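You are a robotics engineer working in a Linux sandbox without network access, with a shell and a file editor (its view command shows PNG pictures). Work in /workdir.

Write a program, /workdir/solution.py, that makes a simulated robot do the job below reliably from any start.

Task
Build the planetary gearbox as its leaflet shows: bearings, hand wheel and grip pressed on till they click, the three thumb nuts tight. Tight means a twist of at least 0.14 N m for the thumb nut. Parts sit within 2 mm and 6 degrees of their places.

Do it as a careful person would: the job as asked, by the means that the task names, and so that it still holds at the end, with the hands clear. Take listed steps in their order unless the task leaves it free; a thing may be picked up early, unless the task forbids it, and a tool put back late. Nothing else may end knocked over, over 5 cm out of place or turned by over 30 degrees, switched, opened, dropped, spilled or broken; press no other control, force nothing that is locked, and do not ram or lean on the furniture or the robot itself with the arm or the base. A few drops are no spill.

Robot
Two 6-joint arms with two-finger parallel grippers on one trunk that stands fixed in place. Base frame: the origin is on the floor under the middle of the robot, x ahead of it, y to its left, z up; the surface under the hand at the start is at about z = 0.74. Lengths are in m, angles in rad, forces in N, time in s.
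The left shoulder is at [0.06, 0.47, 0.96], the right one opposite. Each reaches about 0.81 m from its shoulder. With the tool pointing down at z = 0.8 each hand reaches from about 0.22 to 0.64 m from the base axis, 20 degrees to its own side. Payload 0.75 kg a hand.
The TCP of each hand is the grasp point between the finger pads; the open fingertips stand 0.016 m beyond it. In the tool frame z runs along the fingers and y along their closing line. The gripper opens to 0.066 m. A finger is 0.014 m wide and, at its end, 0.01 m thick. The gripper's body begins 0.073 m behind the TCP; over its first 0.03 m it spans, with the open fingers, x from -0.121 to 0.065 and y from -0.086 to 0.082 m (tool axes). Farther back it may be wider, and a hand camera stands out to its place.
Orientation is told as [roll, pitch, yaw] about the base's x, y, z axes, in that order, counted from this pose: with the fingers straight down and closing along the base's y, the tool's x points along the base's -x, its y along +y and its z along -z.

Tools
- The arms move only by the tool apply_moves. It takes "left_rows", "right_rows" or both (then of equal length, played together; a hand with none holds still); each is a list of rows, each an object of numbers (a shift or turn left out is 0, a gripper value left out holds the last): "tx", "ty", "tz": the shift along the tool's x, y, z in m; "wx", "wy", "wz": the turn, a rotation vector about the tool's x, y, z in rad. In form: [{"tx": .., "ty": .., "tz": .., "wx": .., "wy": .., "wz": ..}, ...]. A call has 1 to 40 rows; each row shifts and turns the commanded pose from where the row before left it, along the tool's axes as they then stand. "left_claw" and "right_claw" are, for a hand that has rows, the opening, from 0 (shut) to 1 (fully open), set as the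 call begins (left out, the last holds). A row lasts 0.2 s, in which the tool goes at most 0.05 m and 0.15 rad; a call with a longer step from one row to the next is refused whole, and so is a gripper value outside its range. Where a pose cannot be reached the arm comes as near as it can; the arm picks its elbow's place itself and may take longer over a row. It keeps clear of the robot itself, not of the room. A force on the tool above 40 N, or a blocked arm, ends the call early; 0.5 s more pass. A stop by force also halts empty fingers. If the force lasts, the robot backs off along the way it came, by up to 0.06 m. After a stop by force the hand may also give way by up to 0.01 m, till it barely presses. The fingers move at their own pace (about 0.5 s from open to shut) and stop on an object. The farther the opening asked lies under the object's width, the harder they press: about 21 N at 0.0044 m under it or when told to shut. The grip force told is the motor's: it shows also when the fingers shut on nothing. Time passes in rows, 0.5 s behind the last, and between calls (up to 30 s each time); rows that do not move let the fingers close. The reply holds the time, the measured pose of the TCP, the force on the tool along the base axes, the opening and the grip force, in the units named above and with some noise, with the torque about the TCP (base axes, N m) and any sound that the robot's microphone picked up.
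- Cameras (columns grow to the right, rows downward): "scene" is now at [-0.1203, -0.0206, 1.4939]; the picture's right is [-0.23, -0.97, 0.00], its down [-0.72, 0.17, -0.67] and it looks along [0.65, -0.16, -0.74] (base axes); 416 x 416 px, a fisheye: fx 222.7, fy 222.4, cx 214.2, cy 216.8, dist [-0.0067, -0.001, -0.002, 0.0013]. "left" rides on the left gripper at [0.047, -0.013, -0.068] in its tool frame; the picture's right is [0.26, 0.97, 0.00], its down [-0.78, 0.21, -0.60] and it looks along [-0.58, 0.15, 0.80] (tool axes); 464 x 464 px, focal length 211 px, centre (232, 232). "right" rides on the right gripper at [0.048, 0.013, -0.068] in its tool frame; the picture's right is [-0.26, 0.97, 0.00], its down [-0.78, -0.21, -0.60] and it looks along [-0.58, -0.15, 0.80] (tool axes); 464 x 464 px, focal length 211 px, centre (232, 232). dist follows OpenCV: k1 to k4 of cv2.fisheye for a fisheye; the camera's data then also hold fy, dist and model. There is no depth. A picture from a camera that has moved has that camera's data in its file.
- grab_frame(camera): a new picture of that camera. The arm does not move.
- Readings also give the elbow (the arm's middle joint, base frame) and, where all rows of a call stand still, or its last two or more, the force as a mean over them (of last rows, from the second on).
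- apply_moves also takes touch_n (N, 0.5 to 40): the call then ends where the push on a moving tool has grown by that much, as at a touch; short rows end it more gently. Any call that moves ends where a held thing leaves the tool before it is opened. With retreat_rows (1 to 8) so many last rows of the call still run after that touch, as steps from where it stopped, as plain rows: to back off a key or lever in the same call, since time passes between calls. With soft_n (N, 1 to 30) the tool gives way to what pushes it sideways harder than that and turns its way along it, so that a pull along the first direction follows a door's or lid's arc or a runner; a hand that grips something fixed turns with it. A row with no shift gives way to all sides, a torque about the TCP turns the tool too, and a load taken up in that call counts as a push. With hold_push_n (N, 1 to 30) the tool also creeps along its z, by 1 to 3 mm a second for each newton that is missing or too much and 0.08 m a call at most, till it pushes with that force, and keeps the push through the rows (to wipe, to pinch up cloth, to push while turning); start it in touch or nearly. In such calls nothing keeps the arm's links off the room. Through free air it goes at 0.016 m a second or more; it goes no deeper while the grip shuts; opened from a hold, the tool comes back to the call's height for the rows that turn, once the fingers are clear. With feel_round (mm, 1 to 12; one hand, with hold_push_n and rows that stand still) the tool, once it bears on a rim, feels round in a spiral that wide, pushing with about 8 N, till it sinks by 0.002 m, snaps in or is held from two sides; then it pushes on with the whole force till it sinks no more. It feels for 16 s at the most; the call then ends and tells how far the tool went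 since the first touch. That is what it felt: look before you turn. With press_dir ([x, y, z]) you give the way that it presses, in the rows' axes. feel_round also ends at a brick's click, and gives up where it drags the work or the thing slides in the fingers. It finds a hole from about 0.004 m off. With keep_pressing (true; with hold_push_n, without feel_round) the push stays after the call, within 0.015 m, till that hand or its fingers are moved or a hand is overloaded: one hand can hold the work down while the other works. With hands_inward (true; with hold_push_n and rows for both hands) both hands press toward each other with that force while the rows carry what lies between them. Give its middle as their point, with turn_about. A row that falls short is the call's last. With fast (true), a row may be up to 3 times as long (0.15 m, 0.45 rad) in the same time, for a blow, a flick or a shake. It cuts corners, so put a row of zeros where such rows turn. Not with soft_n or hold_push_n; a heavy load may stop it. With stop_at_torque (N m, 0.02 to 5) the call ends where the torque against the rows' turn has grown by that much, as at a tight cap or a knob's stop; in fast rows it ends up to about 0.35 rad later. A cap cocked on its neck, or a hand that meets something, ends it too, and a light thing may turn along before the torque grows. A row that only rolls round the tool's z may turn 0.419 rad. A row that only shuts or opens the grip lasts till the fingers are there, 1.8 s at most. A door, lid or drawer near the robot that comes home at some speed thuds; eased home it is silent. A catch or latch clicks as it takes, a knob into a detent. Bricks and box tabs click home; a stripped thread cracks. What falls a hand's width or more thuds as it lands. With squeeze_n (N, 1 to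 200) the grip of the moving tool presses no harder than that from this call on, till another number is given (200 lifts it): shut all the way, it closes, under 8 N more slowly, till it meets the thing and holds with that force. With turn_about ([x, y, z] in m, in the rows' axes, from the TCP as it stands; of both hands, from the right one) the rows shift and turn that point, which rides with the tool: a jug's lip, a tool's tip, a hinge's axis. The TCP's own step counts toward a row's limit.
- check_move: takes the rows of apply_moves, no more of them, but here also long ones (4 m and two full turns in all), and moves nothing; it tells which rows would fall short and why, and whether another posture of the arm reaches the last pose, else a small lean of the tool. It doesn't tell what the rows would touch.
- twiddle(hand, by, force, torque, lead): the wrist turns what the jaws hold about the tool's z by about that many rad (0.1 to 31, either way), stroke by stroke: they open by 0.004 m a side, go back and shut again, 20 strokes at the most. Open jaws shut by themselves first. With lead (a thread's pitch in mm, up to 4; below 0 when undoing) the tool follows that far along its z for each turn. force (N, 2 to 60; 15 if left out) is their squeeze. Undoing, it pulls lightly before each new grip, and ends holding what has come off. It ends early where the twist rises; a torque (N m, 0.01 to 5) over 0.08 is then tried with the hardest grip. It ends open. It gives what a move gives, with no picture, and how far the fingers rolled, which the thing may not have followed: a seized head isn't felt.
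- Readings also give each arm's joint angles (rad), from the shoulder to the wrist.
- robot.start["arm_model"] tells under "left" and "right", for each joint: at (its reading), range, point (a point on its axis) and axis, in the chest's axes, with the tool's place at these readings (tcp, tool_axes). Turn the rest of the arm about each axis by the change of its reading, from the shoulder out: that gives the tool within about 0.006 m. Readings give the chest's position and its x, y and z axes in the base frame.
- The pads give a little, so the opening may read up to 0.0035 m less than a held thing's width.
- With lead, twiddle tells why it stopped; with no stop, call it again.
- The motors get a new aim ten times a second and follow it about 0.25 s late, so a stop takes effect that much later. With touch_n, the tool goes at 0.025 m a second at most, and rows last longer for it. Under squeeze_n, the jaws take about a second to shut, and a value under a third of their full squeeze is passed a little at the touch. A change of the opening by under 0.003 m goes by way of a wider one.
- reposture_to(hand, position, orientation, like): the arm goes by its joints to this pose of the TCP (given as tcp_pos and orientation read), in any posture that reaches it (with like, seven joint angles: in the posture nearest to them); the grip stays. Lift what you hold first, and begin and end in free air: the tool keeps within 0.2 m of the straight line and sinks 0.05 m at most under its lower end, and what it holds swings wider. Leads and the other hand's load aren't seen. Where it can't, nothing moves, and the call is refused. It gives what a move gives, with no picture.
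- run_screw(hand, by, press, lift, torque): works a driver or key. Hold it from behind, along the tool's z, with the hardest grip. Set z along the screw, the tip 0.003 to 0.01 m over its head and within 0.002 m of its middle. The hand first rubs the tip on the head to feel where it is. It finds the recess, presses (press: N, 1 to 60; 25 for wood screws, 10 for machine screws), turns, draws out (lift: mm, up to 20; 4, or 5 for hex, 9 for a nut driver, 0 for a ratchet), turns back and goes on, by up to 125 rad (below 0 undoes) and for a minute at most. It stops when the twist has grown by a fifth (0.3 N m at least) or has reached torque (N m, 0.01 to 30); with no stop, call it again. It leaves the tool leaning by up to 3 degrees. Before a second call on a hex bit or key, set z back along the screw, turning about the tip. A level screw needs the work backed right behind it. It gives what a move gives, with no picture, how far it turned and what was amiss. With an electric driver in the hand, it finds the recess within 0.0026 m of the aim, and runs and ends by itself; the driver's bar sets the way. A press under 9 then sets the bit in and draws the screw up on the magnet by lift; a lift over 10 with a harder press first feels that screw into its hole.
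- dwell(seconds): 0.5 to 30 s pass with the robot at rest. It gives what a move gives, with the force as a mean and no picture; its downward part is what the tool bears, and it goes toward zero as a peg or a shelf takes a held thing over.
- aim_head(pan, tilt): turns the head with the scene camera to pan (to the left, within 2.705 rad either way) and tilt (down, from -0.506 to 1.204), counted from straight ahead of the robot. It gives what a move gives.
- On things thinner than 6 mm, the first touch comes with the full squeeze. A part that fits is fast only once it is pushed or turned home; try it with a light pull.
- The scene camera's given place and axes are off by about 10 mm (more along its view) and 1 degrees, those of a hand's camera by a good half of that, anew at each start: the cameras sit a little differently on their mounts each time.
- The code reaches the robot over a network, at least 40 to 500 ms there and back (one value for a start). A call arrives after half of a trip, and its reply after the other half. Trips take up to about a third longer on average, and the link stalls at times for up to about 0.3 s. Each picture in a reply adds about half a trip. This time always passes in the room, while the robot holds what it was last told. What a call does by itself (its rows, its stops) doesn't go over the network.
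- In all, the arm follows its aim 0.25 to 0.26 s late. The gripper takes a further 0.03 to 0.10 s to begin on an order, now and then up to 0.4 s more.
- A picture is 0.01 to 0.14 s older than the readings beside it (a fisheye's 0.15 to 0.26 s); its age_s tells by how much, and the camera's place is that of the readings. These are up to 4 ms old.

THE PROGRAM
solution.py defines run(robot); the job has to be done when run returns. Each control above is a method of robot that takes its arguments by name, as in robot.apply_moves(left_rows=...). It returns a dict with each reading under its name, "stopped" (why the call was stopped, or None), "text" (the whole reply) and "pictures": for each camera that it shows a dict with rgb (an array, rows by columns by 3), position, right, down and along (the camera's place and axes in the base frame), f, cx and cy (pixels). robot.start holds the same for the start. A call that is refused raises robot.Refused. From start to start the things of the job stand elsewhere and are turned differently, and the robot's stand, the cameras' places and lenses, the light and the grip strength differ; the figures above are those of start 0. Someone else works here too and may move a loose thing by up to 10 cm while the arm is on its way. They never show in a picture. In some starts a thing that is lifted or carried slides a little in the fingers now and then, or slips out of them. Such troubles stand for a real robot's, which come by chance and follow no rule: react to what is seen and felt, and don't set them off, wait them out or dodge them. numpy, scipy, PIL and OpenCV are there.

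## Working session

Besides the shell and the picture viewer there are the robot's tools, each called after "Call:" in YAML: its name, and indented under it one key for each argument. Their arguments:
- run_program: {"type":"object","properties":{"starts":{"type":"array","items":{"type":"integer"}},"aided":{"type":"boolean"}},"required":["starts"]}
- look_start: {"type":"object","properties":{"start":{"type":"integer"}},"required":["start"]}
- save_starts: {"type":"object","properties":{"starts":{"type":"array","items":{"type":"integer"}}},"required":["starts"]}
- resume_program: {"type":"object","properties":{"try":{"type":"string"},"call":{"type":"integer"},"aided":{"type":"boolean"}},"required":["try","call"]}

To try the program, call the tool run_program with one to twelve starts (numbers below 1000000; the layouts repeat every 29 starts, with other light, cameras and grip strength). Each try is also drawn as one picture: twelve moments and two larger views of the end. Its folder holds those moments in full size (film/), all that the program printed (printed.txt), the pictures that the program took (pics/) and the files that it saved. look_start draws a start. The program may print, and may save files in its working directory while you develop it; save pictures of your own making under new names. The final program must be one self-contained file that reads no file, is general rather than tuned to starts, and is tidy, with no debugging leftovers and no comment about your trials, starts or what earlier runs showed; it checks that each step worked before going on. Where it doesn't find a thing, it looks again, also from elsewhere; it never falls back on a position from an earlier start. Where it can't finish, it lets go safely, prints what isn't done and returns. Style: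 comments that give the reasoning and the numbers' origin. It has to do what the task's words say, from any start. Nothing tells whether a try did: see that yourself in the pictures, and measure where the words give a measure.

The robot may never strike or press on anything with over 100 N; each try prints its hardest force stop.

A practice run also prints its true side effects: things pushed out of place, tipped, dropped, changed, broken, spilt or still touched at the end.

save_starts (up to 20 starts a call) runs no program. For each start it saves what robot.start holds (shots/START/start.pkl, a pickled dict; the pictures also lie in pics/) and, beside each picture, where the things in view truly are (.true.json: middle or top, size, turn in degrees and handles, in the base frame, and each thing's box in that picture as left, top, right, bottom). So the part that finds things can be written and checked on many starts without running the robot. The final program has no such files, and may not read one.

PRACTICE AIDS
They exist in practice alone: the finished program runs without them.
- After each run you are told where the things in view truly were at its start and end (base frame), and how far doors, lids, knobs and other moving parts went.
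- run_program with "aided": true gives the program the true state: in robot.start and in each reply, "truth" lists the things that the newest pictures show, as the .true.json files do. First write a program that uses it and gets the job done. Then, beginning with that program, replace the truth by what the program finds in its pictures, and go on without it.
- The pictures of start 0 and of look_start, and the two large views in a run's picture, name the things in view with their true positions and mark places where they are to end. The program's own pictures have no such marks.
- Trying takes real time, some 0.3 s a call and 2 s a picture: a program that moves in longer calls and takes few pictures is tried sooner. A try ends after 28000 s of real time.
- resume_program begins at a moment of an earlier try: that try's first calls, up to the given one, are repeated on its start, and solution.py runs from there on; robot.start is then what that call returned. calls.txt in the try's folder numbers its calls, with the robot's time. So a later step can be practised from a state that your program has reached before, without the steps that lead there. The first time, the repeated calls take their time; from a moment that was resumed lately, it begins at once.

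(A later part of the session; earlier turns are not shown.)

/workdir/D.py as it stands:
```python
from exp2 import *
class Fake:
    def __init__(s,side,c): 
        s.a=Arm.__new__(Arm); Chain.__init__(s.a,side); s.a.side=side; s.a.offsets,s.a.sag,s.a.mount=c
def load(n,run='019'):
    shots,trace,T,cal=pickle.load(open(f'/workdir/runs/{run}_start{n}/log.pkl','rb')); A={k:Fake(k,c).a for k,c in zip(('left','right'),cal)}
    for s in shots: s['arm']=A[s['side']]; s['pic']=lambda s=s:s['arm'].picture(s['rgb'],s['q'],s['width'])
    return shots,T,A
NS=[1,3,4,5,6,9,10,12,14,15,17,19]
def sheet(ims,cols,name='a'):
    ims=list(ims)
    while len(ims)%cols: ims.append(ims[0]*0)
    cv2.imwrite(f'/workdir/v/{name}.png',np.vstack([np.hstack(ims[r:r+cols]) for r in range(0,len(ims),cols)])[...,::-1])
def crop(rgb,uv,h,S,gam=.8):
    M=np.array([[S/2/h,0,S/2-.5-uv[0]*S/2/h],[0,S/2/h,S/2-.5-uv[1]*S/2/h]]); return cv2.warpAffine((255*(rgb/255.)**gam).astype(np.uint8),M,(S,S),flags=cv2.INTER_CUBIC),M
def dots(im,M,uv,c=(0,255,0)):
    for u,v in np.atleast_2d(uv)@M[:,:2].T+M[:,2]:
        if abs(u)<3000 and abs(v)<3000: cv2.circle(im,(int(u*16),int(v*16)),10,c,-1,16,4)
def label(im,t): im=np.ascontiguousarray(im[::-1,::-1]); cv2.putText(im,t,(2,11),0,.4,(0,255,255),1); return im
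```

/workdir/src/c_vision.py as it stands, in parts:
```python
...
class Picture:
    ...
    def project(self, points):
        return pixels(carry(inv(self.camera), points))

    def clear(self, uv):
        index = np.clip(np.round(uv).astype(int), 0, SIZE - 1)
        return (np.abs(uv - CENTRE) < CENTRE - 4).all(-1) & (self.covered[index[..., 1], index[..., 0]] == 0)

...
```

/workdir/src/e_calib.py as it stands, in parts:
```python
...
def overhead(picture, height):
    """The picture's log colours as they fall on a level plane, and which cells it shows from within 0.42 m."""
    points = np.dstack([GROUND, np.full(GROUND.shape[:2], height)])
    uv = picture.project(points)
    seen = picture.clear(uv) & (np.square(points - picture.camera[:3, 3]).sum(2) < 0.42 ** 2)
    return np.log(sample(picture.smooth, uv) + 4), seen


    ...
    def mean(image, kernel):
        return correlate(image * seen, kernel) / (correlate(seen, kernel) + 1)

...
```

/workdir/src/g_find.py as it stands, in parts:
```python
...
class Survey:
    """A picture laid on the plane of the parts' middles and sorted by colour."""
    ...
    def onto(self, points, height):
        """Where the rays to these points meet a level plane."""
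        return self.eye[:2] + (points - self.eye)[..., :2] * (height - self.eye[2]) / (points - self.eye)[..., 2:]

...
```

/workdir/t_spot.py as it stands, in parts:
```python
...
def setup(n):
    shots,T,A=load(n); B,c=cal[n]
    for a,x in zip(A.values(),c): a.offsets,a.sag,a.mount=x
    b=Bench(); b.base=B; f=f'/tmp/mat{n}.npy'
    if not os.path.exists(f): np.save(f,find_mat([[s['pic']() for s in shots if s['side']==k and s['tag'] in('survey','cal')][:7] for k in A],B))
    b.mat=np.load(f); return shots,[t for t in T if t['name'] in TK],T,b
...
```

View /workdir/v/a.png

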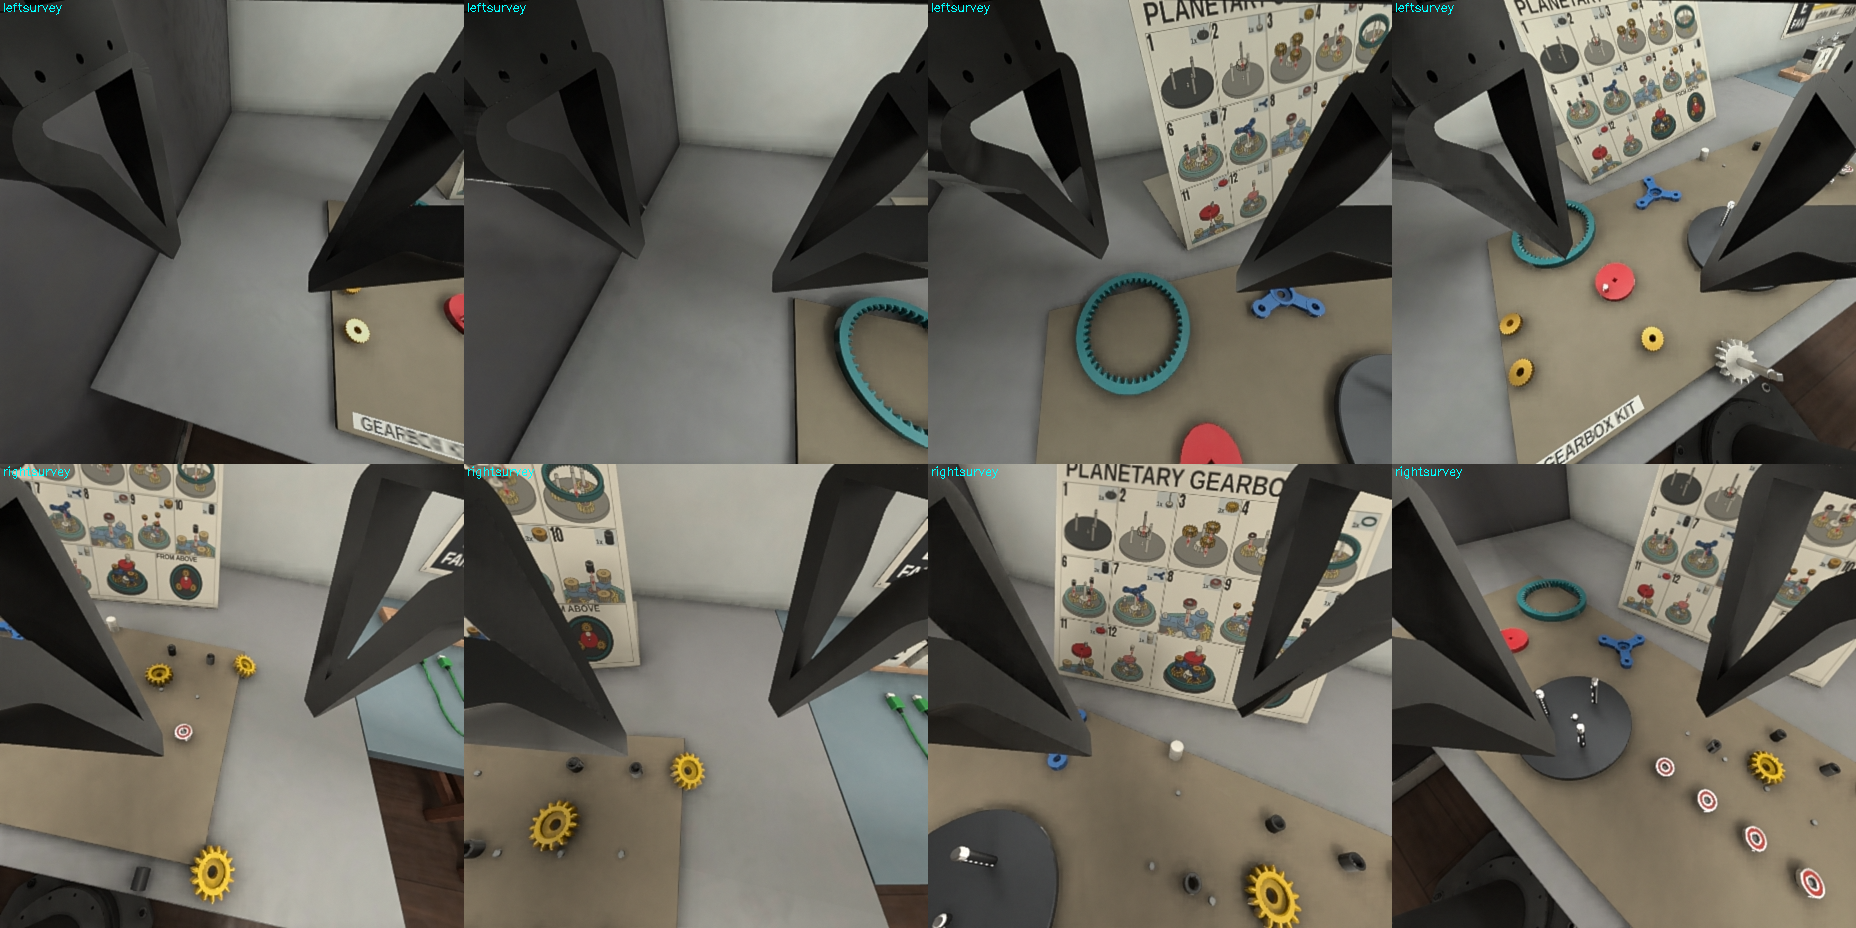

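```bash
cd /workdir && cat sol018.py; cat runs/018_start*/out.txt | cut -c1-220 | head -70; ls runs | tail -20
```

```text
import sys; sys.path.insert(0,'/workdir')
from exp2 import *
@guard
def run(robot,box):
    j=X(robot,'/workdir/runs/017_start29/state312.pkl'); box.append(j); b=j.bench; L=leaflet()
    print([(t['name'][:6],t['centre'],t['tilt']) for t in robot.start['truth'] if t['centre'][2]>.765])
    def off(Y): return ((j.arm.tool-Y)@j.held.pose)[:3,3]
    def report(tag,seat,Y):
        j.observe(); Y=j.aligned(seat,Y); o=off(Y); print('   ',tag,'off',mm(o[:2]),'depth %.1f'%((seat.entry-o[2])*1e3),'tilt %.1f'%np.degrees(tilt(j.arm.tool@j.held.pose)),'F',j.link.reply[j.arm.side+'_ft_force'],j.true(seat.kind,Y[:3,3])); return seat.entry-o[2]
    # ring
    seat=L[3][0]; a,Y=j.fetch(seat)
    for k in range(9):
        c=b.base[:3,3]; Y=shift(*c)@turn(2,np.radians(1.2))@shift(*-c)@Y
        Y=j.line_up(seat,Y,seat.entry+HOVER); P=[t for t in j.link.truth if t['name']=='planet gear']; r=j.true(RING,c)
        ph=[wrap(r[1]+.5-(lambda f:f+wrap(t['yaw']-f,24)/3+4)(np.degrees(heading(np.array(t['centre'])-c))),8) for t in P]; print(j.link.n,'ring try',k,'phase',np.round(ph,1),'off',mm(off(Y)))
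        a.sink(Y[2,3]+seat.entry-.006,3*MM); d=report('sunk',seat,Y)
        if d<.004: a.press(4,8); d=report('pressed',seat,Y)
        if d<.004 and k%2: a.press(8,3,feel_round=3); a.restart(); d=report('felt',seat,Y)
        if k>=7 and d>.004: break
        a.rise(.03); a.sync()
    a.lower(Y[2,3]+.001); report('down',seat,Y); a.grip(.021,2); j.held=None; a.rise(.06); j.observe(); print('ring left',j.true(RING,c)); b.add(seat); j.save()
    # spare bearing on a post, off on purpose
    seat=L[2][0]; a,Y=j.fetch(seat); ray=Y[:3,3]-a.shoulder; az=heading(ray)
    for dx,dy in((0,0),(1,0),(-1,0),(0,1),(0,-1),(1.5,0),(-1.5,0),(0,1.7),(2.2,0),(-2.2,0),(0,-2.5)):
        Y=j.line_up(seat,Y,seat.entry+HOVER)
        if dx or dy: a.arrive(raised(shift(*(turn(2,az)[:3,:2]@[dx,dy])*MM)@Y,seat.entry+HOVER))
        print(j.link.n,'bearing try',dx,dy,'off',mm(off(Y)))
        a.sink(Y[2,3]+seat.entry-.006,3*MM); d=report('sunk',seat,Y)
        if d<.0035: a.press(8,3,feel_round=3); a.restart(); d=report('felt',seat,Y)
        a.rise(.02+max(d,0)); a.sync()
        if tilt(a.tool@j.held.pose)>.3: break
    Z=shift(.47,-.07,MAT+.002)@inv(shift(*(Y@j.held.pose)[:3,3]))@Y; a.travel(raised(Z,.02),TRAVEL); a.lower(Z[2,3]); a.grip(.032,2); j.held=None; a.rise(.05); a.look(); t=j.true(BEARING,Z[:3,3]); print(t); b.loose.append(Part(BEARING,shift(*t[0][:2],MAT))); j.save()
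    for seat in L[4]:
        a,Y=j.fetch(seat); Y=j.line_up(seat,Y,seat.entry+HOVER); a.sink(Y[2,3]+seat.entry-.006,3*MM); d=report('sunk',seat,Y)
        if d<.0035: a.press(8,3,feel_round=3); a.restart(); d=report('felt',seat,Y)
        a.lower(Y[2,3]+.002); report('down',seat,Y); a.grip(.021,2); j.held=None; a.rise(.06); j.observe(); print('left',j.true(SPACER,Y[:3,3])); b.add(seat)
    j.save()
    seat=L[5][0]; a,Y=j.fetch(seat); Y=j.line_up(seat,Y,seat.entry+HOVER); a.sink(Y[2,3]+seat.entry-.008,3*MM); report('on shaft',seat,Y)
    a.sink(Y[2,3]+.018+.003,3*MM); report('over posts',seat,Y); a.sink(Y[2,3]+.018-.006,3*MM); d=report('on posts',seat,Y)
    if d<.0225: a.press(8,3,feel_round=3); a.restart(); d=report('felt',seat,Y)
    a.lower(Y[2,3]+.002); report('down',seat,Y); a.grip(.022,2); j.held=None; a.rise(.06); j.observe(); print('left',j.true(CARRIER,Y[:3,3])); b.add(seat); j.save()
[('gearbo', [0.337, 0.11, 0.778], 0), ('sun ge', [0.337, 0.11, 0.794], 0), ('planet', [0.305, 0.091, 0.767], 0), ('planet', [0.338, 0.148, 0.767], 0), ('planet', [0.37, 0.091, 0.767], 0), ('ball b', [0.338, 0.147, 0.772]
plan ring gear left pitch 0.0 cost 0.26
  held [  2.5 -61.2  17.6] w 0.0131 t 545.9
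338 ring try 0 phase [ 0.5  3.2 -0.4] off [ 0.3  0.2 24.2]
    sunk off [0.8 0.9] depth 6.8 tilt 3.9 F [2.2, -3.4, 3.4] ([0.338, 0.111, 0.773], -27.0, 2)
351 ring try 1 phase [ 1.7 -3.6  1. ] off [ 0.6  0.3 21.4]
    sunk off [1.7 0.1] depth 8.3 tilt 4.2 F [3.8, -3.7, 6.4] ([0.338, 0.111, 0.776], -25.0, 2)
358 ring try 2 phase [ 0.3  3.  -0.2] off [-0.3  0.6 23.5]
    sunk off [0.9 0.6] depth 4.7 tilt 0.2 F [2.8, -2.0, 3.7] ([0.338, 0.111, 0.779], -24.0, 2)
370 ring try 3 phase [ 1.5 -4.   0.7] off [-0.2  0.6 23.6]
    sunk off [ 0.7 -0.2] depth 4.7 tilt 0.6 F [2.4, -2.8, 4.9] ([0.338, 0.11, 0.778], -23.0, 2)
380 ring try 4 phase [3.4 3.7 2.1] off [ 0.1  0.4 26.4]
    sunk off [ 0.1 -0.7] depth 3.4 tilt 4.6 F [2.3, -3.5, 5.5] ([0.337, 0.111, 0.779], -22.0, 2)
    pressed off [ 0.8 -0.9] depth 11.8 tilt 5.1 F [0.8, 0.5, 11.5] ([0.337, 0.11, 0.77], -21.0, 2)
394 ring try 5 phase [-0.1  1.4 -0.4] off [-0.7 -0.  24.2]
    sunk off [ 0.8 -0.7] depth 4.9 tilt 1.4 F [2.2, -2.5, 6.8] ([0.338, 0.11, 0.772], -20.0, 4)
403 ring try 6 phase [ 0.6  2.6 -0. ] off [-0.4  0.  24.7]
    sunk off [ 0.3 -0.6] depth 3.5 tilt 0.9 F [2.1, -2.6, 8.5] ([0.338, 0.11, 0.772], -19.0, 5)
    pressed off [ 0.3 -0.3] depth 4.5 tilt 1.1 F [-0.9, -0.7, 8.2] ([0.338, 0.11, 0.772], -19.0, 4)
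421 ring try 7 phase [-0.3  3.1 -0.6] off [-0.   0.1 25.1]
    sunk off [ 0.3 -0.6] depth 4.8 tilt 0.8 F [1.3, -2.3, 8.3] ([0.338, 0.11, 0.772], -18.0, 4)
    down off [0.8 0.2] depth 12.7 tilt 1.4 F [0.3, -1.1, 8.5] ([0.338, 0.111, 0.767], -18.0, 0)
ring left ([0.334, 0.109, 0.792], -20.0, 22)
saved 428 t 736.3
plan ball bearing left pitch 0.2 cost 0.31
  held [ 4.5  0.  15.3] w 0.021 t 755.8
448 bearing try 0 0 off [-0.2 -0.2 50.7]
    sunk off [ 0.7 -0.7] depth 7.2 tilt 0.2 F [1.7, -2.5, 5.8] ([0.339, 0.148, 0.806], -110.0, 0)
462 bearing try 1 0 off [ 0.5 -1.  50.8]
    sunk off [ 1.3 -1.5] depth 2.1 tilt 0.4 F [-0.8, 0.9, 12.5] ([0.339, 0.148, 0.772], -74.0, 0)
  [465] apply_moves stopped in row 3 (left hand): it sank and bears again, or is held from two sides; the commanded pose is now the measured one ['the left tool went since the first touch: [-0.0006, 0.0005, -0.0322]', 's
    felt off [ 1.2 -1.3] depth 35.3 tilt 2.8 F [-1.1, 0.9, 0.9] ([0.339, 0.148, 0.779], -110.0, 5)
480 bearing try -1 0 off [-0.5  0.8 51. ]
    sunk off [ 2.7 -0.7] depth 0.3 tilt 0.3 F [3.8, -3.7, 12.9] ([0.342, 0.149, 0.812], -110.0, 1)
  [483] apply_moves stopped in row 3 (left hand): it sank and bears again, or is held from two sides; the commanded pose is now the measured one ['the left tool went since the first touch: [0.0018, 0.0007, -0.0293]', 'st
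    felt off [4.4 0.1] depth 31.6 tilt 1.3 F [0.0, 0.2, 1.2] ([0.336, 0.153, 0.772], -71.0, 0)
495 bearing try 0 1 off [ 1.1  0.4 51.4]
    sunk off [ 3.2 -1.5] depth 1.1 tilt 1.9 F [-0.2, 0.2, 6.1] ([0.336, 0.153, 0.772], -71.0, 0)
  [498] apply_moves stopped in row 3 (left hand): it sank and bears again, or is held from two sides; the commanded pose is now the measured one ['the left tool went since the first touch: [0.0019, -0.0014, -0.0198]', 's
    felt off [ 5.8 -4.4] depth 31.9 tilt 2.8 F [0.6, 1.1, 0.7] ([0.336, 0.153, 0.772], -71.0, 0)
508 bearing try 0 -1 off [-1.   0.9 51.8]
    sunk off [-0.2 -1. ] depth -6.1 tilt 11.2 F [0.1, 0.4, 16.7] ([0.338, 0.149, 0.819], -144.0, 93)
  [511] apply_moves None ['the left tool went since the first touch: [0.0004, 0.0002, -0.0013]']
    felt off [-0.3 -0.2] depth -7.7 tilt 18.8 F [5.1, -7.5, 12.7] ([0.339, 0.149, 0.819], -154.0, 103)
  [517] apply_moves None ['left hand out of reach, approached as far as the arm can: row 4 (row 4: joint 2 at its end (1 is at the shoulder); short by 0.029 m and 0.0 rad)']
  [518] apply_moves None ['left hand out of reach, approached as far as the arm can: row 8 (row 8: joint 2 at its end (1 is at the shoulder); short by 0.007 m and 0.0 rad)']
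([0.469, -0.072, 0.751], 174.0, 180)
saved 522 t 959.6
plan spacer left pitch 0.0 cost 0.19
  [523] apply_moves None ['left hand out of reach, approached as far as the arm can: row 5 (row 5: the arm is stretched; short by 0.028 m and 0.0 rad)']
  held [ 2.2  0.4 16.5] w 0.0127 t 979.1
    sunk off [ 0.4 -0.5] depth 6.4 tilt 1.0 F [1.5, -2.8, 5.4] ([0.336, 0.153, 0.811], 15.0, 0)
    down off [ 0.6 -0.6] depth 31.3 tilt 2.4 F [1.5, -2.1, 6.9] ([0.336, 0.153, 0.785], 15.0, 0)
left ([0.336, 0.153, 0.783], 14.0, 0)
plan spacer right pitch 0.2 cost 0.29
  held [ 2.8 -0.1 17.8] w 0.0125 t 1028.5
    sunk off [0.9 0.8] depth 5.6 tilt 1.0 F [-0.1, 3.2, 5.4] ([0.304, 0.096, 0.813], 120.0, 0)
    down off [0.8 0.3] depth 30.8 tilt 2.8 F [1.9, 5.3, 5.8] ([0.304, 0.096, 0.787], 120.0, 0)
left ([0.304, 0.096, 0.783], 120.0, 0)
plan spacer left pitch 0.2 cost 0.31
  held [ 7.1 -3.3 20.6] w 0.0127 t 1084.0
    sunk off [-1.2  1.3] depth 5.1 tilt 3.0 F [1.3, -4.1, 5.0] ([0.372, 0.096, 0.816], 91.0, 8)
    down off [ 6.3 -8.1] depth 19.1 tilt 3.4 F [1.0, -1.0, 29.3] ([0.379, 0.087, 0.806], 58.0, 71)
left ([0.376, 0.087, 0.796], 39.0, 83)
saved 618 t 1137.4
plan carrier left pitch 0.4 cost 0.14
  held [24.2  0.3  9.8] w 0.0147 t 1161.9
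    on shaft off [1.5 0.3] depth 7.2 tilt 0.8 F [1.3, -2.7, 5.5] ([0.33, 0.111, 0.826], 121.0, 0)
    over posts off [ 1.3 -0.3] depth 14.4 tilt 1.2 F [0.6, -3.5, 5.6] ([0.33, 0.111, 0.819], 121.0, 0)
    on posts off [ 0.9 -0.8] depth 20.2 tilt 1.1 F [-0.9, -0.8, 14.8] ([0.329, 0.11, 0.813], 121.0, 0)
013_start0
014_start0
015_start0
016_start0
017_start0
017_start29
017_start58
018_start29
019_start1
019_start10
019_start12
019_start14
019_start15
019_start17
019_start19
019_start3
019_start4
019_start5
019_start6
019_start9
```

```bash
cd /workdir && cat > t_v.py <<'EOF'
from t_spot import *
ims=[]
for n in NS:
    shots,P,T,b=setup(n)
    for name in('sun gear','crank grip'):
        t=[t for t in P if t['name']==name][0]; c=np.array(t['centre'])
        S=[s for s in shots if s['tag']=='survey']; 
        def q(s):
            p=s['pic'](); uv=p.project(c+np.array([[0,0,0],[.02,0,0],[-.02,0,0],[0,.02,0],[0,-.02,0]])); return np.linalg.norm(p.camera[:3,3]-c)+(1-p.clear(uv).mean())
        s=min(S,key=q); p=s['pic'](); v=Survey(p,b); i=np.round((v.onto(c,v.HEIGHT)-GROUND[0,0])/CELL).astype(int); h=36
        logs,_=overhead(p,v.HEIGHT); g=np.pad(np.exp(logs).clip(0,255).astype(np.uint8),((h,h),(h,h),(0,0))); m=np.pad(np.dstack([v.masks['white'],v.masks['black'],~v.seen]).astype(np.uint8)*255,((h,h),(h,h),(0,0)))
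        ims+=[label(cv2.resize(x[i[0]:i[0]+2*h,i[1]:i[1]+2*h],(144,144),interpolation=0),'%d %.2f'%(n,q(s))) for x in(g,m)]
sheet(ims,12)
EOF
time python3 t_v.py
```

```text
real	0m43.521s
user	0m37.815s
sys	0m6.209s
```

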